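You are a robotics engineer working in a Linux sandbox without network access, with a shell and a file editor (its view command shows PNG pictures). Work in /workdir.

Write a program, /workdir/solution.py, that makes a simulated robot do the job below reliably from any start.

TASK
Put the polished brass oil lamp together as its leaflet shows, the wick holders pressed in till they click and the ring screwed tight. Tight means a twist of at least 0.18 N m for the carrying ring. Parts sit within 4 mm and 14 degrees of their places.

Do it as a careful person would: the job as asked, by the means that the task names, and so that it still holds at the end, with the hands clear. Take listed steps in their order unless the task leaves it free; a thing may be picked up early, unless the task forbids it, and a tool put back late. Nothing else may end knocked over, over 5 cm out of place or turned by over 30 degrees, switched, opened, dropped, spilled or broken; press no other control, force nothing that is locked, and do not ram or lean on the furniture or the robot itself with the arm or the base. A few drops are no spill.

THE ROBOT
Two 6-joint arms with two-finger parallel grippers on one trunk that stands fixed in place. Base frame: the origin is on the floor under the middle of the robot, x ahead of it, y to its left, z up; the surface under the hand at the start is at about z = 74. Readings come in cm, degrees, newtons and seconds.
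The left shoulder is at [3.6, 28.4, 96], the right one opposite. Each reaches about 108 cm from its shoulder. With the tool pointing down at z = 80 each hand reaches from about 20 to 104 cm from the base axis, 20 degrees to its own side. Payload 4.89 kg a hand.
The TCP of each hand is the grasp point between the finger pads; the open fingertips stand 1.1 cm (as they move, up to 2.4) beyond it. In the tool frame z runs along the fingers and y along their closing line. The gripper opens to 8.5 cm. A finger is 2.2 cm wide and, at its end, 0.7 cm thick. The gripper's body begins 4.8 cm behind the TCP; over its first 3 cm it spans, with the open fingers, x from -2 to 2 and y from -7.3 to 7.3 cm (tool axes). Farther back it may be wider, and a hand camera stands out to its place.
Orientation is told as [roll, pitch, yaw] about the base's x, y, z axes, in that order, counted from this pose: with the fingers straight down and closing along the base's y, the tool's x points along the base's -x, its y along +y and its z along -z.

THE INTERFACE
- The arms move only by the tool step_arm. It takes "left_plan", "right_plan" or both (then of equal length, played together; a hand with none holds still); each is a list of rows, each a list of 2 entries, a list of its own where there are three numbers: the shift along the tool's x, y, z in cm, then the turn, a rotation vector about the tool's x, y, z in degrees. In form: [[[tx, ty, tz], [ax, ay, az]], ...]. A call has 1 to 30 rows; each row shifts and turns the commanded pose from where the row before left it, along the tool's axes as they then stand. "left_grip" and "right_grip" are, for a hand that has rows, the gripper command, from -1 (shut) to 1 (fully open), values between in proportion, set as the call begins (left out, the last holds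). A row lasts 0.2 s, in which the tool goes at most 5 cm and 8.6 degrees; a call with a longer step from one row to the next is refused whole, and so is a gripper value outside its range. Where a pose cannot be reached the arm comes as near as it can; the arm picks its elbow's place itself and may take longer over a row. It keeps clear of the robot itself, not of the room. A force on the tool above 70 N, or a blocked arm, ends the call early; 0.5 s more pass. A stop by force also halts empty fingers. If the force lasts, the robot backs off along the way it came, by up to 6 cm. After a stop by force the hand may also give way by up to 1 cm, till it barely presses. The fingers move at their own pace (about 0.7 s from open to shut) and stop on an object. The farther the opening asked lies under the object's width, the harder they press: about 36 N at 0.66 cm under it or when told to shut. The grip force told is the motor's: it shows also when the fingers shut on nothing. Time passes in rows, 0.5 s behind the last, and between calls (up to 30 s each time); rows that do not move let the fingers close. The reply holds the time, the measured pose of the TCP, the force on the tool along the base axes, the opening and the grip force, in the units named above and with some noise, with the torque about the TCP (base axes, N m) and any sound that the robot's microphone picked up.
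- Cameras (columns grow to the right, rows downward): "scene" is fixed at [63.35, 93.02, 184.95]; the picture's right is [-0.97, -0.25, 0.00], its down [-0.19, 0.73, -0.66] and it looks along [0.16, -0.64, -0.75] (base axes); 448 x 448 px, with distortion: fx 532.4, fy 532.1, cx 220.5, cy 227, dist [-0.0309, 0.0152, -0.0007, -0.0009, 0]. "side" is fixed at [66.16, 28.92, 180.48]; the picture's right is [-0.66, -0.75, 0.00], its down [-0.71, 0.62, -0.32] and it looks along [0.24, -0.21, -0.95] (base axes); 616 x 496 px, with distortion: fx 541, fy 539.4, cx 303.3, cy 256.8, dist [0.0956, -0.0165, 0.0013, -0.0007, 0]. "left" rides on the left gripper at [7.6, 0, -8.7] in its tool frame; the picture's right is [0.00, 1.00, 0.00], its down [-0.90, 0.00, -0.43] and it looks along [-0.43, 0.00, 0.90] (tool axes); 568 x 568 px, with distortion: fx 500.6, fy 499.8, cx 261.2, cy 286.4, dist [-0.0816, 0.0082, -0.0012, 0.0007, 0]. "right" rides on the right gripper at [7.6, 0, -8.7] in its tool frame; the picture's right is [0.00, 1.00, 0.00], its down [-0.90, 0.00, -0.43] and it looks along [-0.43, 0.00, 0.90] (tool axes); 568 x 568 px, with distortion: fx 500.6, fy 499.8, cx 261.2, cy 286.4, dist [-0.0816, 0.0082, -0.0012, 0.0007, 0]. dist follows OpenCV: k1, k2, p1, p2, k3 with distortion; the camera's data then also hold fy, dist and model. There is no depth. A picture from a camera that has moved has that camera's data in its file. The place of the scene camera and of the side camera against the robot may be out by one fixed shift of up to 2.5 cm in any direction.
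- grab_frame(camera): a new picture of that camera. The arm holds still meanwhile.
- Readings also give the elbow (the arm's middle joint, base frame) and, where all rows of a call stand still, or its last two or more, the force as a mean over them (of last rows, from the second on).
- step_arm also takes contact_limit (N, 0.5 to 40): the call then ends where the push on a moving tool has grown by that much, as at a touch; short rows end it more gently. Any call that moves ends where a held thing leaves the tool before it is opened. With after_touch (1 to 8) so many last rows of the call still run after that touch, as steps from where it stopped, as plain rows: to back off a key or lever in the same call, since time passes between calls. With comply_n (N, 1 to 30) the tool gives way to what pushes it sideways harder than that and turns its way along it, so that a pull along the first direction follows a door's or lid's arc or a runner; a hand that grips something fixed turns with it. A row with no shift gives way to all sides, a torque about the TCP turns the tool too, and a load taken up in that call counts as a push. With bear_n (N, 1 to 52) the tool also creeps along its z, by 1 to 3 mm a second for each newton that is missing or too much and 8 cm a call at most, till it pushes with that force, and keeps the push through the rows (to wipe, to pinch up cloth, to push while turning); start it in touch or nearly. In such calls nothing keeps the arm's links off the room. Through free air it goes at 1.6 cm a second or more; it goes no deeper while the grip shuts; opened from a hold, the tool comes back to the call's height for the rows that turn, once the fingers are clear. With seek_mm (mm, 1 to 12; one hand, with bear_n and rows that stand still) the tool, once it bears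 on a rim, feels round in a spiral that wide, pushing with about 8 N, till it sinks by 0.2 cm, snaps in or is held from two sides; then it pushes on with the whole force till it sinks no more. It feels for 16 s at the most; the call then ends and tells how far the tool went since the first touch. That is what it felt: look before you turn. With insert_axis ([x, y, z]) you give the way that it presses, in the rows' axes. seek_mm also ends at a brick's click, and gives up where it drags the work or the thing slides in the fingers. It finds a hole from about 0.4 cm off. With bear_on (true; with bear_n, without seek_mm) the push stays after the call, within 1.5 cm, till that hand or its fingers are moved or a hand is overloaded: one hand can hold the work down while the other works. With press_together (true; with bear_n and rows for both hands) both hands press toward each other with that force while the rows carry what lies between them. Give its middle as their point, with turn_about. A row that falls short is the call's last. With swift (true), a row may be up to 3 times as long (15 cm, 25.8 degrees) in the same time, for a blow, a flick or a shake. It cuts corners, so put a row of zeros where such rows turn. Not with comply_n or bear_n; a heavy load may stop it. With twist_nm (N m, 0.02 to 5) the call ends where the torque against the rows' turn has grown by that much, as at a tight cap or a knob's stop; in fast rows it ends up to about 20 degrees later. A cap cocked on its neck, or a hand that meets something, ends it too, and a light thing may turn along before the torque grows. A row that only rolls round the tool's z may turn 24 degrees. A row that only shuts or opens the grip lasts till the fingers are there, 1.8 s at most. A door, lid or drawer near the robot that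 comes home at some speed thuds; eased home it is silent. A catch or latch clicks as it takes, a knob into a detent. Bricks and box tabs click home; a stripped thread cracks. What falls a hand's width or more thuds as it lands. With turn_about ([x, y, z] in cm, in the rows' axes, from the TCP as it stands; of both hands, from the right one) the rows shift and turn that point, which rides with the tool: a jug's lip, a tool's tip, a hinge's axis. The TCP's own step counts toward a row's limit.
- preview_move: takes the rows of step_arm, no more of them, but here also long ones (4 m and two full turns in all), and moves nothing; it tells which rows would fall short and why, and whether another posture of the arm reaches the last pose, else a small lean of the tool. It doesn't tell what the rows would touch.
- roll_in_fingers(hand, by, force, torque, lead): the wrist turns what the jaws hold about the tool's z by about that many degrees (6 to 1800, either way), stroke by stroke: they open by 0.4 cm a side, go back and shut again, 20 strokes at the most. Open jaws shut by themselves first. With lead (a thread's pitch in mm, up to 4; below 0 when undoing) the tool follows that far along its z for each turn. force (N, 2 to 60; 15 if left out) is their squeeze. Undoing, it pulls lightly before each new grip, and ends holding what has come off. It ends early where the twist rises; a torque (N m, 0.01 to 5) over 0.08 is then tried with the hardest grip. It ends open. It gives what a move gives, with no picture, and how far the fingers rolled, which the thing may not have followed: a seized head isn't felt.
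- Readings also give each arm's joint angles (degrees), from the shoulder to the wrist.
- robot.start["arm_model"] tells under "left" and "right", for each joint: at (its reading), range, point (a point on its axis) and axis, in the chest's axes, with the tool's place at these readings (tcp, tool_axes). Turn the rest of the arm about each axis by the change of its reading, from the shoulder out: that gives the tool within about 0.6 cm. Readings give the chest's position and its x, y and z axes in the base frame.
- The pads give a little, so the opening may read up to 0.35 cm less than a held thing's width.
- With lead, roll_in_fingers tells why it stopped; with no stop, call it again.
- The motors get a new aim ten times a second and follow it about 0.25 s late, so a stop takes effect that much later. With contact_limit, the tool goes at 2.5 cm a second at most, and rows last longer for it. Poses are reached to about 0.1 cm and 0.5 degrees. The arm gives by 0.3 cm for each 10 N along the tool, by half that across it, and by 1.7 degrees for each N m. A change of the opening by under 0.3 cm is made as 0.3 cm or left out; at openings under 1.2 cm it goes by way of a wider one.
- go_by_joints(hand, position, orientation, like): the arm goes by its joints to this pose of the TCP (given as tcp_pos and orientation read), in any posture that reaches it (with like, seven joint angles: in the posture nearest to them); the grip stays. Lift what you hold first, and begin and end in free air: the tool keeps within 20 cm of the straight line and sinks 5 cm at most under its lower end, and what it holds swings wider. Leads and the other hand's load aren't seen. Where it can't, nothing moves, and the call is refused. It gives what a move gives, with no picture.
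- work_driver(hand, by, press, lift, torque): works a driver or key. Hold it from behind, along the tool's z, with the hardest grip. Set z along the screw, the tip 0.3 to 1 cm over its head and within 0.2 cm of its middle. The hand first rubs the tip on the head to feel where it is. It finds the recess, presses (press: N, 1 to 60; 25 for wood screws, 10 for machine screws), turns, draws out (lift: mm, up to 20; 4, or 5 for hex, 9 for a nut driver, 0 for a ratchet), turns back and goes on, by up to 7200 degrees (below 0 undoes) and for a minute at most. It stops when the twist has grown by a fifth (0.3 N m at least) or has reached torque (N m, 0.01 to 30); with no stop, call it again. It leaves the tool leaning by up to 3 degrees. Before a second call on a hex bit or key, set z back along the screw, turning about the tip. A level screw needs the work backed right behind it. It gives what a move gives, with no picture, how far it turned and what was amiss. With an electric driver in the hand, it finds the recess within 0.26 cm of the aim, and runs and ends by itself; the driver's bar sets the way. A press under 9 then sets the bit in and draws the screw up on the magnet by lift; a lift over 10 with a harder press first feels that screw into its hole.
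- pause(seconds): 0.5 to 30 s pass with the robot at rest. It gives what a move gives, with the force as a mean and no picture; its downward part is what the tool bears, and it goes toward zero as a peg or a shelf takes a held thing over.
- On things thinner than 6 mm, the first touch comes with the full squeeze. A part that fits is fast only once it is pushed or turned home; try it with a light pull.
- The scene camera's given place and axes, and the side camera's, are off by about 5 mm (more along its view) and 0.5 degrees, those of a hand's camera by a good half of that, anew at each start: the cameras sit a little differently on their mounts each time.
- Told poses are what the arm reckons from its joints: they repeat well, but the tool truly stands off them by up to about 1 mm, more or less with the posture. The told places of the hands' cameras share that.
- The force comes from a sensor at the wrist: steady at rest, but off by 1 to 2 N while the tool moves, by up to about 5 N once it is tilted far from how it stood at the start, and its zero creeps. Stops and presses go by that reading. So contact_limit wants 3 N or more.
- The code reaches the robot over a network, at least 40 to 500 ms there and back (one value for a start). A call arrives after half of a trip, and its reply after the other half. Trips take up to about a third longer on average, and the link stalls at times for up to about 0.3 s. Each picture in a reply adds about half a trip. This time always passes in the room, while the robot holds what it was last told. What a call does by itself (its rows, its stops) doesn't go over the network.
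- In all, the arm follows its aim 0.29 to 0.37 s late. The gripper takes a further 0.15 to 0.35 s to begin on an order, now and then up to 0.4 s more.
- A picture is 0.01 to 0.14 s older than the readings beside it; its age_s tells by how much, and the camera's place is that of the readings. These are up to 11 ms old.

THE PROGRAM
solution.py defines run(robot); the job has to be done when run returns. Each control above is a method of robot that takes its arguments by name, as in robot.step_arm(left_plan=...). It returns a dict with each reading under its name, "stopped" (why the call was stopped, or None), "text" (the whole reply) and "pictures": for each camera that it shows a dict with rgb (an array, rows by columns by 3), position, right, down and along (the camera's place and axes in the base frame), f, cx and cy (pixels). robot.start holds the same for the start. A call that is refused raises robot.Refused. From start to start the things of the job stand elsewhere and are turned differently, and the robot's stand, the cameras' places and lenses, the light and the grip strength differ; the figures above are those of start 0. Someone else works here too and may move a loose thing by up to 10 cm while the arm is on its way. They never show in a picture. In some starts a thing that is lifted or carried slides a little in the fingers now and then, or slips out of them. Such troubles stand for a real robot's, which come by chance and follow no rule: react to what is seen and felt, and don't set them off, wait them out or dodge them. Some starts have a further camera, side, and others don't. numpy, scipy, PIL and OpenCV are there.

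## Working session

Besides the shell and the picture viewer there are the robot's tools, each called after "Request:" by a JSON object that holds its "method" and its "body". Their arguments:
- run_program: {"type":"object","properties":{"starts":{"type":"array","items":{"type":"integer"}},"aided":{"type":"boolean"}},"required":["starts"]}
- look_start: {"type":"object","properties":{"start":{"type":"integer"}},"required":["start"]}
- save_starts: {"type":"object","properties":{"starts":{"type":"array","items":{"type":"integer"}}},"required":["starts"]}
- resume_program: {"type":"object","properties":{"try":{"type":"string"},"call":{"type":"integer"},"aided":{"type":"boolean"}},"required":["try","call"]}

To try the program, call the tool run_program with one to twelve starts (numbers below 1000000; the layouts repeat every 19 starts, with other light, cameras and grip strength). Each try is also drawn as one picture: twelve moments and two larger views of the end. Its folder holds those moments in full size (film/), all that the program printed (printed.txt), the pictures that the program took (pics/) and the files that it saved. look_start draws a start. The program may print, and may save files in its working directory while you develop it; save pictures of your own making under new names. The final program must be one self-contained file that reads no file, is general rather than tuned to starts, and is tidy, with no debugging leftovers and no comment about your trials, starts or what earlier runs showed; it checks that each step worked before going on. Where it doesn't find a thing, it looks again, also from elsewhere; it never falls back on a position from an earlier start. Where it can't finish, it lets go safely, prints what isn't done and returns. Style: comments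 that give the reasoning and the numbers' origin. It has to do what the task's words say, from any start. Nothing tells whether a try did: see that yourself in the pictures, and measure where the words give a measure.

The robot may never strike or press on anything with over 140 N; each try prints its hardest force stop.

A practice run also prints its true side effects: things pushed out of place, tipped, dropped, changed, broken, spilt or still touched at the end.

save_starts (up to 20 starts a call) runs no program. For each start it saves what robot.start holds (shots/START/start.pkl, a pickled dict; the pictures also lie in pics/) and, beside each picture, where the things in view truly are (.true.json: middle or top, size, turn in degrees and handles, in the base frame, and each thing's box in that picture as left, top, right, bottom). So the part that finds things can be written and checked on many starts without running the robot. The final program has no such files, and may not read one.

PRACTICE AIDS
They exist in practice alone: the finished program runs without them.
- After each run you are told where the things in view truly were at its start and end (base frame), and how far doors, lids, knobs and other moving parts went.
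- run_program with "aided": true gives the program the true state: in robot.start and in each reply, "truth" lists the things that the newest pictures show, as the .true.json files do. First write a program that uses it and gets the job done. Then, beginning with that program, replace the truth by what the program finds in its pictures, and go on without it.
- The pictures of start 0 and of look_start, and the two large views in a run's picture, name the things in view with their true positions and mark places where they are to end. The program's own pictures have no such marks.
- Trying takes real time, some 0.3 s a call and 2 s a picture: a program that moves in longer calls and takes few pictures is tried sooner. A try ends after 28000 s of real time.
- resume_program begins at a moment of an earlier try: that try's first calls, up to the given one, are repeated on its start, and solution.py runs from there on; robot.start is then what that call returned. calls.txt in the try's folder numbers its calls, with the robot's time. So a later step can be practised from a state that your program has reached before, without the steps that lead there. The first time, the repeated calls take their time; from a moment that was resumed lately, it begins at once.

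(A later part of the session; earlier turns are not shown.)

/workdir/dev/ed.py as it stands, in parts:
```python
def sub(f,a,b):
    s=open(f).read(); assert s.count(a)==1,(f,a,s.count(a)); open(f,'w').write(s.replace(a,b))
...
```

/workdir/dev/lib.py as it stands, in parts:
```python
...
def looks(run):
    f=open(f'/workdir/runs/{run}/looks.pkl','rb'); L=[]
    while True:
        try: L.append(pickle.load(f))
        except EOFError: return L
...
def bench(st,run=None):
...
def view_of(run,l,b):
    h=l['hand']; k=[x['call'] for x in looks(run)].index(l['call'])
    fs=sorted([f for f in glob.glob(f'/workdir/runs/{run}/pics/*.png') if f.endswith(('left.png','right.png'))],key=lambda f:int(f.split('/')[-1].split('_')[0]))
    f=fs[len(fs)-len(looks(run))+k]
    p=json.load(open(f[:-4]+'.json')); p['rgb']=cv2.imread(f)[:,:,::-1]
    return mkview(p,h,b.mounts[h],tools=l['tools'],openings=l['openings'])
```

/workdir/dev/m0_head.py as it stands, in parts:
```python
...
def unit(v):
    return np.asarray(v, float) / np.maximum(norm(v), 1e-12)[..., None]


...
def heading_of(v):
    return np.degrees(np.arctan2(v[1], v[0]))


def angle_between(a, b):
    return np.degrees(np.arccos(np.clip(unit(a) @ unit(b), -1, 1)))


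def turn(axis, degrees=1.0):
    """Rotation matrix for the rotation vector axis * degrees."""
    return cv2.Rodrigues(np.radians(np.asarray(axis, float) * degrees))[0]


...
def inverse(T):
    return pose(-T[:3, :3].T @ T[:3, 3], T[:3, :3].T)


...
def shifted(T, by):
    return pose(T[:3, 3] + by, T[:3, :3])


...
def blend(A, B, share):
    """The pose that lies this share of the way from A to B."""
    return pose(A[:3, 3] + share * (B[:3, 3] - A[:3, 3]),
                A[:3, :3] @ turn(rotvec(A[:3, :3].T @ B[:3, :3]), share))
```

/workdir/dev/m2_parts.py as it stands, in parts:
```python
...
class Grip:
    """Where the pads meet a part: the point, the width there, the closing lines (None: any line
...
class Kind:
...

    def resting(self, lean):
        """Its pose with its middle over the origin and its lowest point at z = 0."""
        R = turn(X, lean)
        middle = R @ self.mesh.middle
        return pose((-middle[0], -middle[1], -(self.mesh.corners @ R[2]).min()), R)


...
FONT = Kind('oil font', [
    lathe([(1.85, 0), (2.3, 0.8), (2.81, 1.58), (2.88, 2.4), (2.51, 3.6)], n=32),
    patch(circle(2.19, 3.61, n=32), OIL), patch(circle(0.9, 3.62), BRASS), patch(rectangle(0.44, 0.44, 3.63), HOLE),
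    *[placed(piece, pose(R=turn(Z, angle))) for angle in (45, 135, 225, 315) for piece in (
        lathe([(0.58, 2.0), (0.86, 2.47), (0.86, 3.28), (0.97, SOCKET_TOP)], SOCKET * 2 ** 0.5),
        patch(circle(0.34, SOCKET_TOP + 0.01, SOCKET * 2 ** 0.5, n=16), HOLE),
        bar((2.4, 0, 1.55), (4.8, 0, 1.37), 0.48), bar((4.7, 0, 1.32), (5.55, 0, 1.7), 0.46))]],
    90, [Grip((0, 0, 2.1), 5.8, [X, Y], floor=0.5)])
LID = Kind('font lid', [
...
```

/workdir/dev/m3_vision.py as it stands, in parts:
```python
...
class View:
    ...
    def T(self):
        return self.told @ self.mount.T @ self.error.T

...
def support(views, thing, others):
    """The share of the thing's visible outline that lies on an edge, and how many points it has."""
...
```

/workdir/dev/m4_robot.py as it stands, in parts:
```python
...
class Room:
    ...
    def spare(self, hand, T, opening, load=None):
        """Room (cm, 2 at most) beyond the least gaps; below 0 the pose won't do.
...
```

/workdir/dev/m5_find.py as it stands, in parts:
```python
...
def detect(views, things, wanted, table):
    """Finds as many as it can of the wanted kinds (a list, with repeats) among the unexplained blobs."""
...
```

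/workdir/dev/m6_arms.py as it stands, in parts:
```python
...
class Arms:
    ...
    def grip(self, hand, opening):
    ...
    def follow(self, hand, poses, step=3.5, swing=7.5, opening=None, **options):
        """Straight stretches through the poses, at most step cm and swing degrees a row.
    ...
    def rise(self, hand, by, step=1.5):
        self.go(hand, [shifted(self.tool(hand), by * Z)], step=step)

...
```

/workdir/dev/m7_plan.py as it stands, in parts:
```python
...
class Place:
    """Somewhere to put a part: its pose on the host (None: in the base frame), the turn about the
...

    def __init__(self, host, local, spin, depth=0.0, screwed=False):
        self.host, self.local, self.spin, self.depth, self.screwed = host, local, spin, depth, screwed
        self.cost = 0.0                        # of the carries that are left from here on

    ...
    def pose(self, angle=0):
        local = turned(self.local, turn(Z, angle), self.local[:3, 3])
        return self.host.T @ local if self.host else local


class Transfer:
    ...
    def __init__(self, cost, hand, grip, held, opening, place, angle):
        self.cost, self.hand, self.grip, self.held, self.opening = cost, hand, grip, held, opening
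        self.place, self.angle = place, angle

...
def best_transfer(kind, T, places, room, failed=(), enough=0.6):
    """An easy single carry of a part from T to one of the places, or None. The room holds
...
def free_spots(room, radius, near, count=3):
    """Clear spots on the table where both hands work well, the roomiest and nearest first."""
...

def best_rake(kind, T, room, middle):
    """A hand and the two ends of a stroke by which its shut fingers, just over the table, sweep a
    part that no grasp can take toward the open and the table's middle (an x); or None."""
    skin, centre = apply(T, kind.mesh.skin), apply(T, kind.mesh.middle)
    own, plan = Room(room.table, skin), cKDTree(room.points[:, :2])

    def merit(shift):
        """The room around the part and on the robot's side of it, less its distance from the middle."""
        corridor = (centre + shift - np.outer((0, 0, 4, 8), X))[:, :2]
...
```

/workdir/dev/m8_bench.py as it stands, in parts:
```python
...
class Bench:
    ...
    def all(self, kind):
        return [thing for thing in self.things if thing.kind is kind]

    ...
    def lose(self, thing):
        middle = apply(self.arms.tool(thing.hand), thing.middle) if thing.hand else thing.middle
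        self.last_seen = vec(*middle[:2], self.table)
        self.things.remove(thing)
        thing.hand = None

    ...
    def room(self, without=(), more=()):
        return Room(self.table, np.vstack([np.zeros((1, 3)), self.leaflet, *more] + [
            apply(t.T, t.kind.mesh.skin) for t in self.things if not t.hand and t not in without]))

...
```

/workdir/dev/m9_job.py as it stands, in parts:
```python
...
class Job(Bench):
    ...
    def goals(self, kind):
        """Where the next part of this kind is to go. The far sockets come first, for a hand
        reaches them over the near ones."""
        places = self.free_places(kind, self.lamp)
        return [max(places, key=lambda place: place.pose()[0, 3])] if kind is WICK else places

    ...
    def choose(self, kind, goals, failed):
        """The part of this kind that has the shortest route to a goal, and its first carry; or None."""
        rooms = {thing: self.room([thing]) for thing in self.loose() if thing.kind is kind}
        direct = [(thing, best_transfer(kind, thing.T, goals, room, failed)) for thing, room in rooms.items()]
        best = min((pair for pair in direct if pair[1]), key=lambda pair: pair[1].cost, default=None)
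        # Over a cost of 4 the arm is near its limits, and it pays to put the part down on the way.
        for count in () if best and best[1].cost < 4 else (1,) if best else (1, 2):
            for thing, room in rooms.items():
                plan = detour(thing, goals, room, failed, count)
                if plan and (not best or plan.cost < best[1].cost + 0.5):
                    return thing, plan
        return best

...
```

```bash
cd /workdir/dev; sed -n 300,520p m9_job.py; cat lib.py; cat mk.sh mkt.sh final.sh
```

```text
            before = self.seat(thing, plan, height)
            if norm((arms.tool(hand) - before)[:3, 3]) > 1.5:
                above = next((up for up in (3, 2, 1) if strain(hand, shifted(before, up * Z)) < 1), 0.2)
                self.move(hand, shifted(before, above * Z), down=height + above)
            # It may have slid on the way, and hang lower than is known.
            if arms.follow(hand, [before], step=0.5, contact_limit=6) and self.holds(plan):
                arms.rise(hand, 0.8)
            side = place.host and self.watch(place.pose()[:3, 3] + (height + 0.2) * Z, hand, height)
            views = [self.look(hand)] + ([side] if side else [])
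            if not self.holds(plan):
                raise Trouble('it slipped out of the fingers')
            plays = [self.in_hand_play(thing, plan.grip)] + [wobble(view, 0.15) for view in views[1:]]
            fit(views, self.things, plays + self.host_plays(place), (8, 4, 2, 2))
            slid = self.find_in_hand(thing, plan.grip, views)
            if place.host in self.lamp:
                if self.find_lamp(views):
                    continue
                if self.agreement(views)[0] < 0.35:
                    self.seek_lamp()
                    continue
            goal = self.seat(thing, plan, height)
            print('  lined', (goal - before)[:3, 3], rotvec(goal[:3, :3] @ before[:3, :3].T), [p.used.round(1) for p in plays], [np.round(support([v], t, self.things), 2) for v in views for t in (thing, place.host) if t])
            if self.room().spare(hand, self.seat(thing, plan), plan.grip.width) < -0.45:
                raise Trouble('it slid too far in the fingers')
            if not slid and norm((goal - before)[:3, 3]) < 0.3:
                return
        raise Trouble('it would not line up')

    def lower(self, thing, plan):
        """Lowers the lined-up part until it meets something. Tells whether it has reached its seat."""
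        arms, hand, place = self.arms, plan.hand, plan.place
        seat = self.seat(thing, plan)
        # A wick holder stops 0.2 short of its click, the ring at its thread.
        near_enough = 1.0 if not place.host else THREAD + 0.17 if place.screwed else 0.45

        def height():
            return arms.tool(hand)[2, 3] - seat[2, 3]

        def stuck():
            return self.holds(plan) and height() > near_enough

        def sink(line, push):
            # Slowly onto the rod's tip and over its taper (2 cm), faster along it, slowly onto the seat.
            for left, step in ([(place.depth - 2.6, 0.15), (0.7, 0.5)] if place.depth > 3.5 else []) + [(-0.4, 0.1)]:
                if left < height() and arms.follow(hand, [shifted(line, left * Z)], step=step, contact_limit=push):
                    break
            print('  lowered', (arms.tool(hand) - seat)[:3, 3], arms.load(hand))

        def work_down():
            """Pushes on more firmly for as long as that gains way: a chamfer may lead it in, or it rubs on the rod."""
            before = np.inf
            while stuck() and height() < before - 0.15:
                before = height()
                if norm(arms.load(hand)[:2]) > 1.5:
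                    arms.relieve(hand, arms.load(hand) * (1, 1, 0))
                sink(shifted(arms.tool(hand), -height() * Z), 11)

        arms.settle(hand, shifted(seat, (place.depth + 0.6) * Z))
        arms.tare(hand)
        sink(seat, 6)
        work_down()
        if stuck() and height() > place.depth - 0.35:
            # It stands on the rim. At 7 N the feeling drags less than the 10 N that would shift the foot.
            arms.hold_still(hand, bear_n=7, seek_mm=4, insert_axis=(-arms.tool(hand)[2, :3]).tolist())
            print('  felt', (arms.tool(hand) - seat)[:3, 3])
            if height() < place.depth - 0.35:
                work_down()
        if not self.holds(plan):
            raise Trouble('it slipped out of the fingers')
        return height() < near_enough

    def put(self, thing, plan):
        """Takes the held part to its place, works it in and lets go."""
        arms, hand, place, kind = self.arms, plan.hand, plan.place, thing.kind
        height, angle = place.depth + 0.6, plan.angle
        # A square hole has 7 degrees of play each way. If it catches, it is tried a little turned.
        for more in (0, 0, 8, -8) if kind in (BRACKET, FONT) else (0, 0, 0):
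            plan.angle = angle + more
            self.line_up(thing, plan, height)
            if self.lower(thing, plan):
                break
            arms.rise(hand, (self.seat(thing, plan, height) - arms.tool(hand))[2, 3], 0.7)
        else:
            if kind is BRACKET and place.host:
                self.seek_lamp()
            raise Trouble('it would not go in')
        if place.screwed:
            self.stroke(hand)
            plan.angle = heading_of((inverse(place.pose()) @ arms.tool(hand) @ thing.T)[:3, 0])
        thing.T, thing.hand, thing.place = place.pose(plan.angle), None, place if place.host else None
        arms.grip(hand, plan.opening)
        arms.rise(hand, 1.5 if kind in (WICK, RING) and place.host else max(place.depth + 1.5, 3), 2)

    # -------------------------------------------------------------- making fast

    def straddle(self, thing):
        """A hand and a pose near its present one in which the fingers bear on a wick holder's shoulder with the
        wick between them: level, by their lower edges, or upright, by their tips. Slanted, they would slide off."""
        room, tip = self.room([thing]), fingertip(0.5)
        ways = [(lean, (1.1, 0, tip - 0.9)) for lean in (90, 84, 78)] + [(lean, (0, 0, tip)) for lean in (0, 10, -10)]
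        for hand in sorted(HANDS, key=lambda h: norm(self.arms.tool(h)[:3, 3] - thing.middle)):
            now = self.arms.tool(hand)
            tools = [pose(apply(thing.T, WICK_SHOULDER * Z), tool_axes(heading, lean)) @ pose(-vec(*contact))
                     for lean, contact in ways for heading in heading_of(now[:3, 1]) + np.arange(0, 360, 15)]
            for tool in sorted(tools, key=lambda T: strain(hand, T) + norm(rotvec(now[:3, :3].T @ T[:3, :3])) / 40):
                if room.column(hand, shifted(tool, -0.3 * Z), 2, 2.4) >= 0:
                    return hand, tool
        raise Trouble('there is no room to press it')

    def press(self, thing):
        """Pushes a wick holder down in its socket until it clicks. That may take 45 N, and a grip slips on
        the polished brass at about 22. The fingers are shut, or the sloping shoulder would wedge them apart.
        The push grows by steps and is kept free of side loads, for the foot is loose."""
        arms, (hand, tool) = self.arms, self.straddle(thing)
        # Before the click it stands 0.2 higher.
        self.move(hand, shifted(tool, 0.9 * Z), 2.4)
        arms.go(hand, [shifted(tool, 0.35 * Z)], step=0.3)
        arms.tare(hand)
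        arms.heard = ''
        arms.grip(hand, 0)
        for _ in range(16):
            load = arms.load(hand)
            print('  press', (arms.tool(hand) - tool)[:3, 3], load, arms.opening(hand), arms.heard)
            # One that bears more than any click takes is home already.
            home = arms.heard or load[2] > 50
            if home or arms.tool(hand)[2, 3] < tool[2, 3] - 0.8:
                break
            arms.relieve(hand, vec(load[0], load[1], -6))
        # The push is let off only so far that no step can turn into a pull.
        for _ in range(8):
            load = arms.load(hand)
            if load[2] > 7:
                arms.relieve(hand, vec(load[0], load[1], min(0.5 * load[2], 12)))
                print('  eased', (arms.tool(hand) - tool)[:3, 3], arms.load(hand))
        arms.grip(hand, 2.4)
        arms.rise(hand, 2.5)
        if not home:
            raise Trouble('it did not click')

    def stroke(self, hand):
        """Turns the held ring on under a light push until the last joint reads -100 degrees, which leaves it
        60 for the tightening. Tells whether the twist rose. That stop comes 0.3 s late, hence the slow rows."""
        way = min(self.arms.joints(hand)[5] + 100, 225)
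        count = int(np.ceil(way / 7.5))
        return way > 3 and self.arms.rows(hand, [[[0, 0, 0], [0, 0, way / count]]] * count, twist_nm=0.1, bear_n=3)

    def tighten(self, hand):
        """Turns the ring on by steps of 3 degrees, with each of which its twist grows by about 0.03 N m. That is
        read at once, for it fades at rest, and over three steps, for a reading scatters by 0.03."""
        arms, twists = self.arms, [0, 0]
        for n in range(18):
            arms.rows(hand, [[[0, 0, 0], [0, 0, 1.5]]] * 2)
            twists.append(arms.reply[hand + '_moment'][2])
            twist = np.mean(twists[-3:])
            print('  twist', twists[-1], arms.joints(hand)[5], arms.opening(hand), arms.heard)
            if twist > TIGHT or (n > 4 and twist < 0.07):
                break
        # A twist that grows no more turns the whole lamp.
        return twist > TIGHT - 0.05

    def screw(self, thing):
        """Screws the ring down in half turns, after each of which the fingers find it as before. They pinch
        its hoop by the faces, like a key's bow; held by its rim it would twist out of them."""
        arms, wide = self.arms, 5.6                    # the hoop is 4.1 across
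        # At this height the pads cover the hoop's top and end over its neck.
        point = apply(thing.place.pose(), 4.7 * Z)
        tools = [pose(point, tool_axes(heading_of(thing.T[:3, 0]) + half, 0)) for half in (0, 180)]
        ways = itertools.product(HANDS, tools)
        hand, tool = min(ways, key=lambda way: strain(*way) + norm(arms.tool(way[0])[:3, 3] - point) / 20)
        self.withdraw(OTHER[hand])
        self.move(hand, tool, wide)
        try:
            for _ in range(24):
                if not 0.3 < arms.grip(hand, 0) < 1.1:
                    raise Trouble('the fingers missed its hoop')
                stopped = self.stroke(hand)
                print('  turn', stopped and stopped[:60], round(arms.tool(hand)[2, 3] - point[2], 2), arms.force(hand), arms.reply[hand + '_moment'], arms.joints(hand)[5], arms.opening(hand))
                if stopped and self.tighten(hand):
                    return
                if arms.joints(hand)[5] < -90:
                    load = arms.force(hand)
                    arms.grip(hand, wide)
                    # A side load shows that the tool's axis lies off the rod's, by half of what the arm gave.
                    load = (load - arms.force(hand)) * (1, 1, 0)
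                    shift = 0.007 * load * (norm(load) > 2.5) + (point - arms.tool(hand)[:3, 3]) * Z
                    back = [[[0, 0, 0], [0, 0, -22.5]]] * 8
                    arms.rows(hand, [[(shift @ arms.tool(hand)[:3, :3]).tolist(), [0, 0, 0]], *back])
            raise Trouble('it would not get tight')
        finally:
            arms.grip(hand, wide)


def run(robot):
    job = Job(robot)
    steps = [*STACK, WICK, WICK, WICK, WICK, SHADE, SHADE]
    try:
        job.survey()
        job.make_ready()
        for _ in range(3):
            while steps:
                job.mount(steps[0])
                steps.pop(0)
            steps = job.inspect()
            if not steps:
                break
        else:
            raise Lost('parts keep leaving their places')
    except Exception as trouble:               # whatever it was, the hands still have to let go and leave
        print('  ', __import__('traceback').format_exc())
        print(f'Stopped: {trouble}. Not done: {", ".join(kind.name for kind in steps) or "the last look-over"}.')
    for hand in HANDS:
        try:
            job.withdraw(hand)
        except Trouble as trouble:
            print(f'The {hand} hand is not parked: {trouble}')
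import pickle,glob,sys,json,time as _time
for f in sorted(glob.glob('/workdir/dev/m[0-9]_*.py')): exec(compile(open(f).read(),f,'exec'))
np.set_printoptions(precision=2,suppress=True,linewidth=200)
def mkview(p,hand,mount=None,opening=8.5,tools=None,openings=None):
    u, _, vt = np.linalg.svd(np.c_[p['right'], p['down'], p['along']])
    if tools is None:
        tools={h:pose((0,0,300)) for h in HANDS}; tools[hand]=pose(p['position'],u@vt)@inverse(CAMERA)
    v=View(p,hand,mount or Mount(),tools,openings or {h:opening for h in HANDS}); v.rgb=p['rgb']; return v
def draw(v,things,sc=3,pad=15,which=None,crop=True):
    im=cv2.resize(v.rgb[:,:,::-1].astype(np.uint8),None,fx=sc,fy=sc,interpolation=cv2.INTER_CUBIC); al=[]
    for t in (which or things):
        st=v.stage(t,things)
        if not st: continue
        own,*_=st.outline(0,2.5 if sc>1.5 else 4)
        if not len(own): continue
        uv=(v.project(apply(st.bodies[0][1],own))+.5)*sc-.5; al.append(uv)
        for p in uv: cv2.circle(im,(int(p[0]*4),int(p[1]*4)),4 if sc>1.5 else 2,(255,0,255),-1,shift=2)
    if crop and al:
        al=np.vstack(al); lo=np.maximum(al.min(0)-pad,0).astype(int); hi=(al.max(0)+pad).astype(int); im=im[lo[1]:hi[1],lo[0]:hi[0]]
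    return np.ascontiguousarray(im[::-1,::-1])
def sheet(ims,out,W=1800):
    rows=[[]]
    for i in ims:
        if sum(j.shape[1] for j in rows[-1])+i.shape[1]>W: rows.append([])
        rows[-1].append(i)
    rows=[np.hstack([cv2.copyMakeBorder(i,0,max(j.shape[0] for j in r)-i.shape[0],0,0,0) for i in r]) for r in rows if r]
    W=max(r.shape[1] for r in rows)
    cv2.imwrite(f'/workdir/tmp/{out}.png',np.vstack([cv2.copyMakeBorder(r,0,0,0,W-r.shape[1],0) for r in rows]))
def pics(run):
    """pictures of a run as (number, camera, picture dict)"""
    out=[]
    for f in sorted(glob.glob(f'/workdir/runs/{run}/pics/*.png'),key=lambda f:int(f.split('/')[-1].split('_')[0])):
        n,cam=f.split('/')[-1][:-4].split('_')
        if cam in HANDS:
            p=json.load(open(f[:-4]+'.json')); p['rgb']=cv2.imread(f)[:,:,::-1]; out.append((int(n),cam,p))
    return out
def truth0(start):
    th={}
    for f in glob.glob(f'/workdir/shots/{start%19}/pics/*.true.json'):
        for t in json.load(open(f))['things']: th[(t['name'],tuple(t['centre']))]=t
    return list(th.values())
def looks(run):
    f=open(f'/workdir/runs/{run}/looks.pkl','rb'); L=[]
    while True:
        try: L.append(pickle.load(f))
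        except EOFError: return L
KN={k.name:k for k in (FOOT,*STACK,WICK,SHADE,BLOCK,RACK)}
class FakeRobot:
    start={}
def bench(st,run=None):
    b=Job(FakeRobot()); b.things=[]
    for name,T,hand,extra in st['things']:
        T=np.array(T); t=Thing(KN[name],pose(T[:3,3],turn(rotvec(T[:3,:3])))); t.hand=hand; b.things.append(t)
    for t,(name,T,hand,p) in zip(b.things,st['things']):
        if p: t.place=Place(b.things[p[0]],*p[1:])
    b.lamp=[b.things[i] for i in st['lamp']]; b.table=st['table']
    for h in HANDS: b.mounts[h].T=np.array(st['mounts'][h]); b.mounts[h].gains=st.get('gains',{}).get(h,1.0)
    if run: b.leaflet=pickle.load(open(sorted(glob.glob(f'/workdir/runs/{run}/state_*.pkl'))[0],'rb'))['leaflet']
    return b
def view_of(run,l,b):
    h=l['hand']; k=[x['call'] for x in looks(run)].index(l['call'])
    fs=sorted([f for f in glob.glob(f'/workdir/runs/{run}/pics/*.png') if f.endswith(('left.png','right.png'))],key=lambda f:int(f.split('/')[-1].split('_')[0]))
    f=fs[len(fs)-len(looks(run))+k]
    p=json.load(open(f[:-4]+'.json')); p['rgb']=cv2.imread(f)[:,:,::-1]
    return mkview(p,h,b.mounts[h],tools=l['tools'],openings=l['openings'])
#!/bin/bash
# mk.sh extra.py [state.pkl] : debugging build
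cd /workdir/dev; cat m[0-9]_*.py dbg.py > ../solution.py
if [ -n "$2" ]; then python3 -c "
import pickle,base64,zlib
print('STATE=pickle.loads(__import__(\"zlib\").decompress(__import__(\"base64\").b64decode(%r)))'%base64.b64encode(zlib.compress(open('$2','rb').read())))" >> ../solution.py; else echo 'STATE=None' >> ../solution.py; fi
cat $1 >> ../solution.py; python3 -m py_compile ../solution.py
#!/bin/bash
# mkt.sh state.pkl N 'python statements run on the loaded job s' : debugging build that stops after N mounts
cd /workdir/dev; ./mk.sh e5.py $1
cat >> ../solution.py <<EOT
_Job2=Job
class Job(_Job2):
    left=$2
    def survey(s):
        super().survey()
        $3
    def mount(s,kind):
        if kind not in s.skip:
            if s.left==0: raise Lost('test ends')
            s.left-=1
        super().mount(kind)
EOT
python3 -m py_compile ../solution.py
#!/bin/bash
# final.sh : the program without its debugging prints
cd /workdir/dev; cat m[0-9]_*.py | grep -v "^ *print('  " > ../solution.py; python3 -m py_compile ../solution.py
```

```bash
cd /workdir; ls runs/037_start185/pics | head -80 | tr '\n' ' '; sed -n 150,165p runs/037_start185/calls.txt | cut -c1-250; tail -30 runs/037_start185/printed.txt | cut -c1-200
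```

```text
000_left.json 000_left.png 000_right.json 000_right.png 000_scene.json 000_scene.png 000_side.json 000_side.png 003_left.json 003_left.png 006_left.json 006_left.png 008_left.json 008_left.png 010_left.json 010_left.png 013_left.json 013_left.png 015_left.json 015_left.png 018_left.json 018_left.png 020_left.json 020_left.png 023_left.json 023_left.png 027_right.json 027_right.png 029_right.json 029_right.png 031_right.json 031_right.png 034_right.json 034_right.png 036_right.json 036_right.png 038_right.json 038_right.png 041_right.json 041_right.png 044_right.json 044_right.png 046_right.json 046_right.png 051_right.json 051_right.png 058_right.json 058_right.png 065_left.json 065_left.png 066_right.json 066_right.png 076_right.json 076_right.png 081_right.json 081_right.png 088_left.json 088_left.png 091_left.json 091_left.png 093_left.json 093_left.png 097_left.json 097_left.png 104_left.json 104_left.png 110_right.json 110_right.png 111_left.json 111_left.png 124_left.json 124_left.png 127_left.json 127_left.png 133_left.json 133_left.png 145_left.json 145_left.png 148_left.json 148_left.png 150 282.5 s step_arm
151 282.6 s grab_frame
152 288.2 s step_arm
153 289.7 s step_arm
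154 290.6 s step_arm
155 291.4 s step_arm
156 292.5 s step_arm
157 293.4 s step_arm
158 294.9 s step_arm
159 295.9 s step_arm
160 297.9 s step_arm
161 299.8 s step_arm
162 299.8 s grab_frame
163 302.9 s step_arm
164 303.0 s grab_frame
165 308.4 s step_arm
69 drip pan: it is not where it was
110 shade bracket: stopped in row 3 (left hand): the held thing left the tool; the commanded pose is now the measured one
153 oil font: stopped in row 5 (right hand): the held thing left the tool; the commanded pose is now the measured one
258 Stopped: the oil font is nowhere to be seen. Not done: oil font, font lid, carrying ring, wick holder, wick holder, wick holder, wick holder, lamp shade, lamp shade.
```

View /workdir/runs/037_start185/film.png

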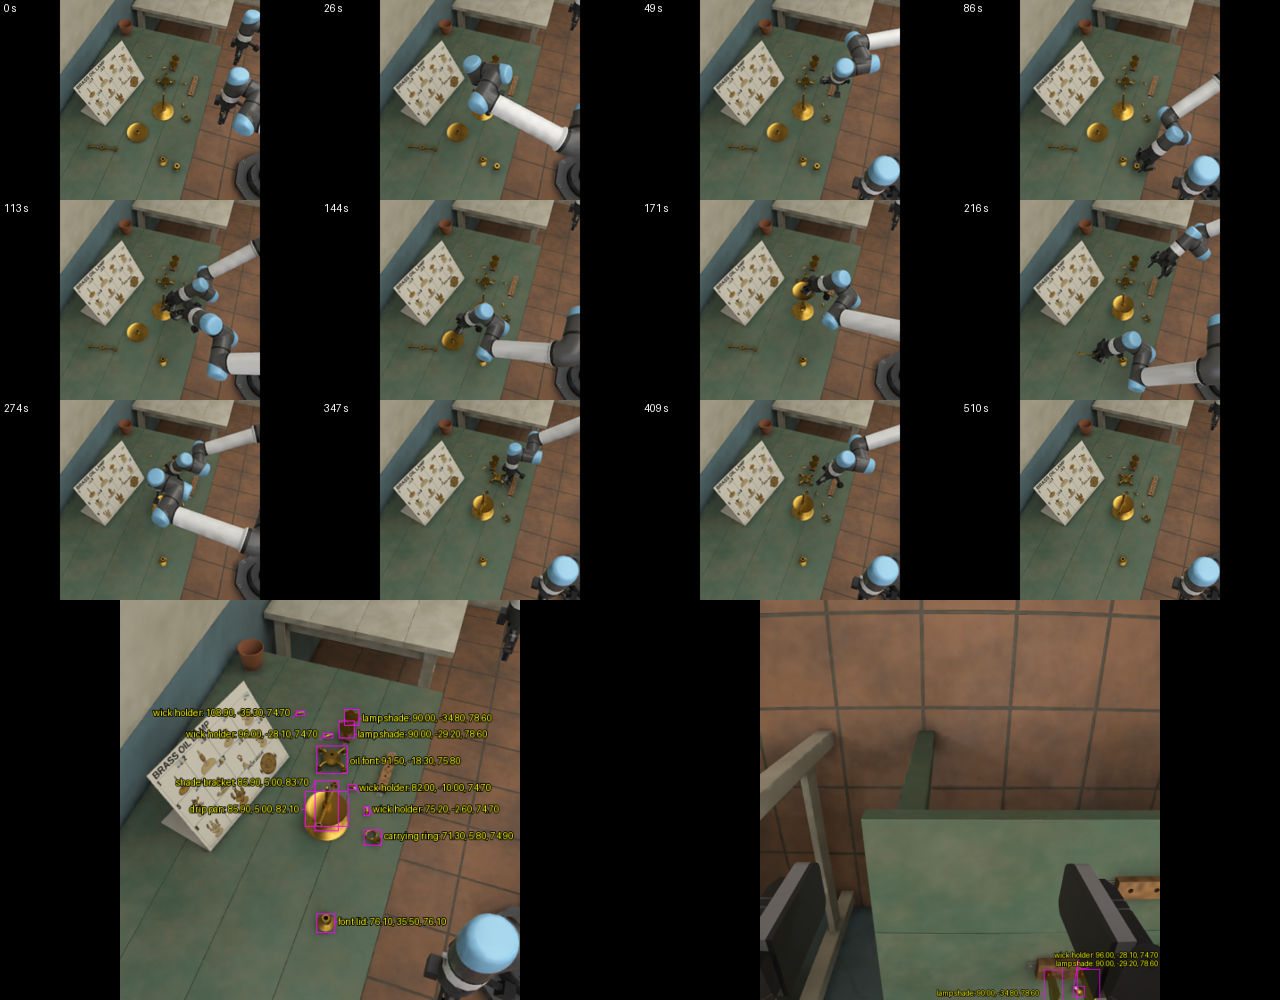

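```bash
cd /workdir/dev; cat t_stat.py; python3 t_stat.py 2>&1 | tail -80
```

```text
import glob,re,numpy as np
np.set_printoptions(precision=1,suppress=True,linewidth=200)
for f in sorted(glob.glob('/workdir/runs/0[12]*/log.txt')):
    L=open(f).read().splitlines()
    for i,l in enumerate(L):
        if 'held thing left' in l and not l.startswith('#'):
            p=np.array(eval(re.search(r'\[[-\d.]+, [-\d.]+, [-\d.]+\]',l).group()))
            c=[x for x in L[:i] if 'CARRY' in x]
            if not c: continue
            name=re.search(r'CARRY (.*?) (left|right)',c[-1]).group(1)
            land=None
            for x in L[i:i+80]:
                m=re.search(r'(?:UNKNOWN %s|OFF %s \[[^\]]*\] tilt \S+ true) (\[[^\]]*\]) t(\d+)'%(name,name),x)
                if m: land=(np.array(eval(m.group(1))),m.group(2)); break
            print(f.split('/')[-2],name.ljust(14),p,'h',round(p[2]-74),land and (land[0],'t'+land[1],'d %.0f'%np.linalg.norm((land[0]-p)[:2])))
011_start3 baluster       [74.1 33.6 82.1] h 8 (array([73.1, 38.3, 75.7]), 't98', 'd 5')
011_start3 carrying ring  [69.8 24.  81.5] h 8 (array([70.6, 25.2, 74.9]), 't103', 'd 1')
011_start3 carrying ring  [71.2 25.9 89.7] h 16 (array([68.7, 25.1, 76.7]), 't0', 'd 3')
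012_start3 lamp shade     [ 84.2 -24.2  87.7] h 14 (array([ 85. , -24.2,  78.6]), 't0', 'd 1')
013_start3 wick holder    [ 82.3 -15.6  81.8] h 8 (array([ 82.1, -15.5,  74.8]), 't90', 'd 0')
015_start101 oil font       [ 71.7 -40.8  82. ] h 8 None
015_start105 wick holder    [ 67.4 -18.2 104.5] h 31 (array([ 72.7, -13.5,  76.2]), 't90', 'd 7')
015_start106 shade bracket  [101.   50.6  81.8] h 8 (array([101.5,  51.3,  74.7]), 't0', 'd 1')
015_start106 font lid       [ 81.   21.3 101.3] h 27 (array([82.1, 25.4, 76.1]), 't0', 'd 4')
015_start107 carrying ring  [81.   5.  96.5] h 22 (array([81. ,  5. , 94.9]), 't0', 'd 0')
015_start107 carrying ring  [80.7  4.3 97.1] h 23 None
015_start107 carrying ring  [80.5  4.6 97.1] h 23 None
016_start100 carrying ring  [69.7 24.  80.7] h 7 (array([68.4, 24. , 74.9]), 't103', 'd 1')
016_start103 wick holder    [98.5  6.3 92.8] h 19 (array([96.2,  8.5, 74.8]), 't90', 'd 3')
016_start105 font lid       [73.9 40.4 83.1] h 9 (array([74.1, 40.1, 76.1]), 't0', 'd 0')
016_start105 font lid       [74.1 40.2 83.1] h 9 (array([74.1, 40.1, 76.1]), 't0', 'd 0')
019_start110 lamp shade     [86.   5.9 98.5] h 24 None
019_start111 carrying ring  [67.9 24.  83.3] h 9 (array([68. , 23.9, 76.7]), 't0', 'd 0')
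019_start112 drip pan       [ 84.2  41.4 100. ] h 26 (array([84.6, 44.3, 74.9]), 't0', 'd 3')
019_start112 wick holder    [ 60.7 -22.8  80.8] h 7 (array([ 61.1, -21.9,  74.8]), 't90', 'd 1')
019_start112 wick holder    [ 83.8 -12.5 101.4] h 27 (array([ 87.3, -19.6,  74.8]), 't90', 'd 8')
019_start116 shade bracket  [82.5 37.4 99.7] h 26 (array([81.2, 42.8, 74.7]), 't0', 'd 6')
019_start118 baluster       [67.4 51.1 99.3] h 25 (array([66.9, 50.5, 76.3]), 't0', 'd 1')
019_start125 shade bracket  [97.4 45.5 81.8] h 8 (array([98. , 45.9, 74.7]), 't0', 'd 1')
019_start127 shade bracket  [100.9  55.4  81.8] h 8 (array([101.1,  54.9,  74.7]), 't0', 'd 1')
020_start116 shade bracket  [80.6 49.  98.8] h 25 (array([80.8, 48.8, 74.7]), 't0', 'd 0')
020_start120 shade bracket  [91.2 37.1 99.2] h 25 (array([92.8, 39.8, 74.7]), 't0', 'd 3')
020_start120 wick holder    [ 62.9 -16.1  94.4] h 20 (array([59.5, -9.9, 74.8]), 't90', 'd 7')
020_start121 carrying ring  [67.9 26.  83.6] h 10 (array([68. , 26.1, 76.7]), 't0', 'd 0')
020_start121 wick holder    [67.2  5.3 95. ] h 21 (array([63.6, 10.3, 74.8]), 't90', 'd 6')
020_start127 oil font       [65.4 13.9 81.6] h 8 (array([65.8, 13.7, 75.8]), 't0', 'd 0')
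021_start124 font lid       [73.9 40.3 82.8] h 9 (array([73.9, 40.3, 76.1]), 't0', 'd 0')
021_start132 baluster       [76.4 21.8 82.1] h 8 (array([76.5, 16.1, 75.7]), 't98', 'd 6')
021_start132 shade bracket  [ 86.5  28.9 102.2] h 28 (array([88.5, 37.5, 74.7]), 't0', 'd 9')
021_start132 shade bracket  [87.7 37.6 81.5] h 8 (array([88.7, 38.5, 74.7]), 't0', 'd 1')
021_start132 shade bracket  [89.9 27.9 94.2] h 20 (array([90. , 30.8, 74.7]), 't0', 'd 3')
021_start134 shade bracket  [80.4 22.7 98. ] h 24 (array([79.8, 23.2, 74.7]), 't0', 'd 1')
021_start134 wick holder    [ 91.1 -18.9  81.8] h 8 (array([ 91. , -19.1,  74.8]), 't90', 'd 0')
021_start136 carrying ring  [ 69.7 -20.8  78.4] h 4 (array([ 61.3, -22.5,  74.9]), 't103', 'd 9')
021_start136 carrying ring  [ 69.8 -21.2  77.6] h 4 (array([ 60.8, -18.6,  74.9]), 't103', 'd 9')
021_start137 font lid       [84.5 49.4 87.1] h 13 (array([85.3, 54.2, 76.1]), 't0', 'd 5')
024_start16 wick holder    [ 60.3 -19.8  81.8] h 8 (array([ 59.9, -19.8,  74.8]), 't90', 'd 0')
024_start16 wick holder    [85.1 -6.9 81.7] h 8 (array([86.4, -6.8, 74.8]), 't90', 'd 1')
025_start138 font lid       [64.  18.4 83.2] h 9 (array([64.2, 18.3, 76.1]), 't0', 'd 0')
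025_start140 font lid       [69.4 38.7 83.2] h 9 (array([69.3, 38.9, 76.1]), 't0', 'd 0')
025_start140 font lid       [82.2 21.9 95.7] h 22 (array([72. , 12.8, 75.8]), 't111', 'd 14')
025_start143 carrying ring  [67.6 -4.1 81.7] h 8 (array([67.4, -3.1, 74.9]), 't103', 'd 1')
025_start143 wick holder    [ 82.   -7.9 108.5] h 34 (array([103.6,  -6.7,  74.8]), 't90', 'd 22')
025_start145 shade bracket  [75.9 30.8 99.2] h 25 (array([74. , 32.9, 74.7]), 't0', 'd 3')
025_start149 wick holder    [ 60.3 -20.   97.3] h 23 (array([ 60.5, -16.7,  74.8]), 't90', 'd 3')
025_start149 wick holder    [ 73.1 -25.8  80.9] h 7 (array([ 73.3, -25.9,  74.8]), 't90', 'd 0')
026_start140 font lid       [69.4 38.7 83.2] h 9 (array([69.3, 38.4, 76.1]), 't0', 'd 0')
026_start140 font lid       [82.1 21.5 95.8] h 22 (array([71.9, 11.5, 75.8]), 't111', 'd 14')
026_start140 wick holder    [81.4 -9.  98.8] h 25 (array([ 82.6, -11.1,  74.8]), 't90', 'd 2')
027_start157 wick holder    [61.1 -7.  94.6] h 21 (array([15.9,  8.9,  5.3]), 't90', 'd 48')
028_start157 shade bracket  [72.1 40.4 81.8] h 8 (array([71.4, 40.2, 74.7]), 't0', 'd 1')
028_start169 lamp shade     [ 84.7 -29.2  87.8] h 14 (array([105.1, -27.7,  76.3]), 't64', 'd 21')
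```

```bash
cd /workdir/dev; sed -i "s#runs/0\[12\]\*/log.txt#runs/0[3-9]*/log.txt#" t_stat.py; python3 t_stat.py 2>&1 | tail -40; sed -n 1,110p ../runs/037_start185/log.txt | grep -n "left the tool" | head; cat dbg.py e5.py
```

```text
033_start157 lamp shade     [ 73.8  15.3 104. ] h 30 (array([71.1,  8.1, 74.3]), 't93', 'd 8')
036_start170 drip pan       [89.8 23.9 98.6] h 25 (array([90.6, 23.9, 74.9]), 't0', 'd 1')
037_start183 lamp shade     [ 84.7 -29.2  87.8] h 14 (array([ 85. , -29.2,  78.6]), 't0', 'd 0')
037_start185 shade bracket  [89.8 38.7 89. ] h 15 (array([91.2, 38.9, 74.7]), 't0', 'd 1')
037_start185 oil font       [ 90.3 -15.7  92.6] h 19 (array([ 84.5, -22.1,  75.8]), 't180', 'd 9')
037_start189 wick holder    [80.   0.6 91.1] h 17 (array([ 76.1, -11.2,  74.8]), 't90', 'd 12')
import pickle, os, time as _t, builtins
np.set_printoptions(precision=2,suppress=True,linewidth=220,legacy='1.25')
class DBG:
    n=0; looks=[]
    @staticmethod
    def desc(T):
        h=heading_of(T[:3,1])-90; z=turn(Z,-h)@T[:3,2]
        return f'h{wrap(h):.0f} l{np.degrees(np.arctan2(z[0],-z[2])):.0f}'
    @staticmethod
    def state(b):
        pl=lambda p:p and p.host in b.things and (b.things.index(p.host),p.local,p.spin,p.depth,p.screwed)
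        return dict(things=[(t.kind.name,t.T,t.hand,pl(t.place)) for t in b.things],lamp=[b.things.index(t) for t in b.lamp if t in b.things],mounts={h:m.T for h,m in b.mounts.items()},gains={h:m.gains for h,m in b.mounts.items()},table=b.table,call=DBG.n)
    @staticmethod
    def save(name):
        pickle.dump(dict(DBG.state(DBG.b),leaflet=DBG.b.leaflet),open(f'state_{DBG.n}.pkl','wb')); print(f'  == state {name} at call {DBG.n}')
    @staticmethod
    def load(b,st):
        KN={k.name:k for k in (FOOT,*STACK,WICK,SHADE,BLOCK,RACK)}
        b.things=[]
        for name,T,hand,extra in st['things']:
            T=np.array(T); t=Thing(KN[name],pose(T[:3,3],turn(rotvec(T[:3,:3])))); t.hand=hand; b.things.append(t)
        for t,(name,T,hand,p) in zip(b.things,st['things']):
            if p: t.place=Place(b.things[p[0]],*p[1:])
        b.lamp=[b.things[i] for i in st['lamp']]; b.table=st['table']; b.leaflet=np.array(st.get('leaflet',np.zeros((0,3)))); DBG.n=st['call']
        for t in b.lamp:
            if t.kind is RING: t.T[:3,3]=t.place.pose()[:3,3]
        for h in HANDS: b.mounts[h].T=np.array(st['mounts'][h]); b.mounts[h].gains=st.get('gains',{}).get(h,1.0)
    @staticmethod
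    def attach(b):
        DBG.b=b; DBG.n=0; call=b.arms.call; look=b.look; log=open('log.txt','w'); lk=open('looks.pkl','wb')
        def call2(control,**a):
            try: r=call(control,**a)
            except Trouble as e: builtins.print('REFUSED',e,file=log,flush=True); raise
            DBG.n+=1
            if control!='grab_frame':
                h='left' if 'left_plan' in a or a.get('hand')=='left' else 'right'
                extra=[l for l in r['text'].splitlines() if not l.startswith(('left_','right_','time','chest','stopped','left joints','right joints'))]
                st=(r['stopped'] or '').replace('the force on the tool changed by as much as was asked; the commanded pose now lies on the row\'s line, as far along as the tool got','TOUCH')
                builtins.print(DBG.n,r['time'],h[0].upper(),len(a.get(h+'_plan',[])),{k.replace(h+'_',''):(round(v,2) if isinstance(v,float) else v) for k,v in a.items() if not k.endswith('plan')} or '',r[h+'_tcp_pos'],DBG.desc(b.arms.tool(h)),'F',r.get(h+'_mean force',r[h+'_force']),r[h+'_moment'],r[h+'_opening'],st[:200],extra or '',file=log,flush=True)
            else:
                out=[]; tools={h:b.arms.tool(h) for h in HANDS}; DBG.truth=r.get('truth')
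                tr=r.get('truth') or []
                for q in (tr['things'] if isinstance(tr,dict) else tr) if b.things else []:
                    mine=[(apply(t.at(tools),t.kind.mesh.middle)-q['centre'],t) for t in b.things if t.kind.name==q['name']]
                    if mine:
                        d,t=min(mine,key=lambda m:norm(m[0])); dt=angle_between(t.at(tools)[:3,2],Z)-q['tilt']
                        if t.hand or norm(d)>.35 or abs(dt)>5: out.append(f"{'HELD' if t.hand else 'OFF'} {q['name']} {d} tilt {dt:+.0f}"+('' if norm(d)<.35 else f" true {q['centre']} t{q['tilt']} y{q['yaw']}"))
                    elif 'leaflet' not in q['name']: out.append(f"UNKNOWN {q['name']} {q['centre']} t{q['tilt']} y{q['yaw']}")
                new=[o for o in out if o not in DBG.looks]; DBG.looks+=new
                builtins.print(DBG.n,'picture',a['camera'],*new,file=log,flush=True)
            return r
        def look2(hand):
            v=look(hand)
            pickle.dump(dict(DBG.state(b),hand=hand,tools=v.tools,openings={h:b.arms.opening(h) for h in HANDS},truth=DBG.truth),lk); lk.flush()
            return v
        b.arms.call=call2; b.look=look2
        def p2(*a,**k):
            if not str(a[0]).startswith('  '): builtins.print(DBG.n,*a)
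            builtins.print('#',*a,file=log,flush=True)
        globals()['print']=p2


_Job=Job
class Job(_Job):
    def __init__(s,robot):
        super().__init__(robot); DBG.attach(s); s.skip=[]
    def survey(s):
        if STATE and s.arms.reply['time']>1: DBG.load(s,STATE); s.skip=[t.kind for t in s.lamp[1:]]
        else: super().survey(); DBG.save('survey')
    def make_ready(s):
        if not s.skip: super().make_ready()
    def mount(s,kind):
        if kind in s.skip: s.skip.remove(kind); return
        super().mount(kind); DBG.save(kind.name)
        if len(s.lamp)==13: print('all on, t =',s.arms.reply['time'])
    def carry(s,t,plan):
        print('  CARRY',t.kind.name,plan.hand,'grip',t.kind.grips.index(plan.grip),DBG.desc(t.T@inverse(plan.held)),'>',DBG.desc(plan.place.pose(plan.angle)@inverse(plan.held)),round(plan.cost,1),t.middle,plan.place.pose()[:3,3])
        return super().carry(t,plan)
```

```bash
cd /workdir/dev; cp -r ../dev ../tmp/dev_bak_037; cat ed.py; python3 - <<'E'
from ed import *
sub('m2_parts.py','''    def resting(self, lean):
        """Its pose with its middle over the origin and its lowest point at z = 0."""
        R = turn(X, lean)
''','''    def resting(self, lean, spin=0):
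        """Its pose with its middle over the origin and its lowest point at z = 0."""
        R = turn(X, lean) @ turn(Z, spin)
''')
sub('m2_parts.py',"90, [Grip((0, 0, 2.1), 5.8, [X, Y], floor=0.5)])","90, [Grip((0, 0, 2.1), 5.8, [X, Y], floor=0.5)], (0, 180))")
sub('m7_plan.py','''def best_rake(''','''def drawn_back(tool):
    """The tool moved back on its level by 10 cm, which takes its fingers from under the widest part."""
    return shifted(tool, -10 * unit(tool[:3, 2] * (1, 1, 0)))


def best_overturn(thing, room):
    """The carry that rights a part which lies upside down, or None. Over the table a hand can turn it
    by some 120 degrees only. It is then stood on edge, leaning on the fingers, and sinks as they draw back."""
    kind = thing.kind
    for spot, lean in itertools.product(free_spots(room, kind.mesh.radius, thing.middle), (60, 70)):
        edges = [Place(None, shifted(kind.resting(lean, spin), spot), 0, tipped=True) for spin in range(0, 360, 90)]
        plan = best_transfer(kind, thing.T, edges, room)
        if plan:
            tool = plan.place.pose(plan.angle) @ inverse(plan.held)
            if all(room.spare(plan.hand, blend(tool, drawn_back(tool), n / 4), plan.opening) >= 0 for n in range(5)):
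                return plan
    return None


def best_rake(''')
sub('m7_plan.py','''    def __init__(self, host, local, spin, depth=0.0, screwed=False):
        self.host, self.local, self.spin, self.depth, self.screwed = host, local, spin, depth, screwed
''','''    def __init__(self, host, local, spin, depth=0.0, screwed=False, tipped=False):
        self.host, self.local, self.spin, self.depth, self.screwed = host, local, spin, depth, screwed
        self.tipped = tipped                   # the part won't stay as it is put down
''')
sub('m9_job.py','''        best = min((pair for pair in direct if pair[1]), key=lambda pair: pair[1].cost, default=None)
''','''        direct += [(thing, best_overturn(thing, room)) for thing, room in rooms.items() if thing.T[2, 2] < -0.9]
        best = min((pair for pair in direct if pair[1]), key=lambda pair: pair[1].cost, default=None)
''')
sub('m9_job.py','''        arms.grip(hand, plan.opening)
        arms.rise(hand, 1.5 if kind''','''        arms.grip(hand, plan.opening)
        if place.tipped:
            self.lose(thing)
            arms.follow(hand, [drawn_back(arms.tool(hand))], step=0.4, contact_limit=8)
        arms.rise(hand, 1.5 if kind''')
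E
cat > t_over.py <<'E'
from lib import *
run='037_start185'
L=looks(run)
l=[x for x in L if x['call']==176][0]
b=bench(l,run)
vs=[view_of(run,x,b) for x in L if 160<x['call']<=176]
for v,x in zip(vs,[x for x in L if 160<x['call']<=176]):
    t0=_time.time()
    f=detect([v],b.things,[FONT],b.table)
    print(x['call'],[(t.middle,t.T[2,2],heading_of(t.T[:3,0]),support([v],t,b.things)) for t in f],round(_time.time()-t0,1))
    if f: font=f[0]
b.things.append(font)
t0=_time.time(); p=best_overturn(font,b.room([font])); print(p and (p.cost,p.hand,p.opening,p.place.pose(p.angle),angle_between((font.T@inverse(p.held))[:3,2],-Z),angle_between((p.place.pose(p.angle)@inverse(p.held))[:3,2],-Z)),_time.time()-t0)
t0=_time.time(); m=b.choose(FONT,b.goals(FONT),[]); print(m and m[1].cost,_time.time()-t0)
E
python3 t_over.py
```

```text
def sub(f,a,b):
    s=open(f).read(); assert s.count(a)==1,(f,a,s.count(a)); open(f,'w').write(s.replace(a,b))
def between(f,a,b,new):
    s=open(f).read(); assert s.count(a)==1,(f,a,s.count(a)); i=s.index(a); j=s.index(b,i) if b else len(s); open(f,'w').write(s[:i]+new+s[j:])Traceback (most recent call last):
  File "/workdir/dev/t_over.py", line 8, in <module>
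    t0=_time.time()
       ^^^^^
NameError: name '_time' is not defined
```

```bash
cd /workdir/dev; sed -i '1a import time as _time' t_over.py; python3 t_over.py
```

```text
162 [(array([ 84.43, -22.03,  75.83]), np.float64(-1.0), np.float64(6.728184257814919), (np.float64(0.952191235059761), 251))] 0.4
164 [(array([ 84.44, -22.02,  75.83]), np.float64(-1.0), np.float64(6.788577228732327), (np.float64(0.918918918918919), 259))] 0.4
166 [(array([ 84.39, -22.1 ,  75.83]), np.float64(-1.0), np.float64(6.698037209498514), (np.float64(0.9586776859504132), 242))] 0.4
168 [(array([ 84.35, -22.07,  75.83]), np.float64(-1.0), np.float64(6.7015359632663865), (np.float64(0.9446808510638298), 235))] 0.4
170 [(array([ 84.41, -22.07,  75.83]), np.float64(-1.0), np.float64(6.772097298306635), (np.float64(0.974910394265233), 279))] 0.4
172 [(array([ 84.39, -22.06,  75.83]), np.float64(-1.0), np.float64(6.713228641700042), (np.float64(0.9356060606060606), 264))] 0.4
174 [(array([ 84.46, -22.02,  75.83]), np.float64(-1.0), np.float64(6.8150676653470565), (np.float64(0.9442379182156134), 269))] 0.4
176 [] 0.1
(np.float64(2.588501664179993), 'left', 8.0, array([[  0.26,   0.33,   0.91,  86.  ],
       [ -0.97,   0.09,   0.24, -12.29],
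       [  0.  ,  -0.94,   0.34,  77.74],
       [  0.  ,   0.  ,   0.  ,   1.  ]]), np.float64(48.0), np.float64(62.00000000000002)) 1.9142038822174072
2.588501664179993 1.9375813007354736
```

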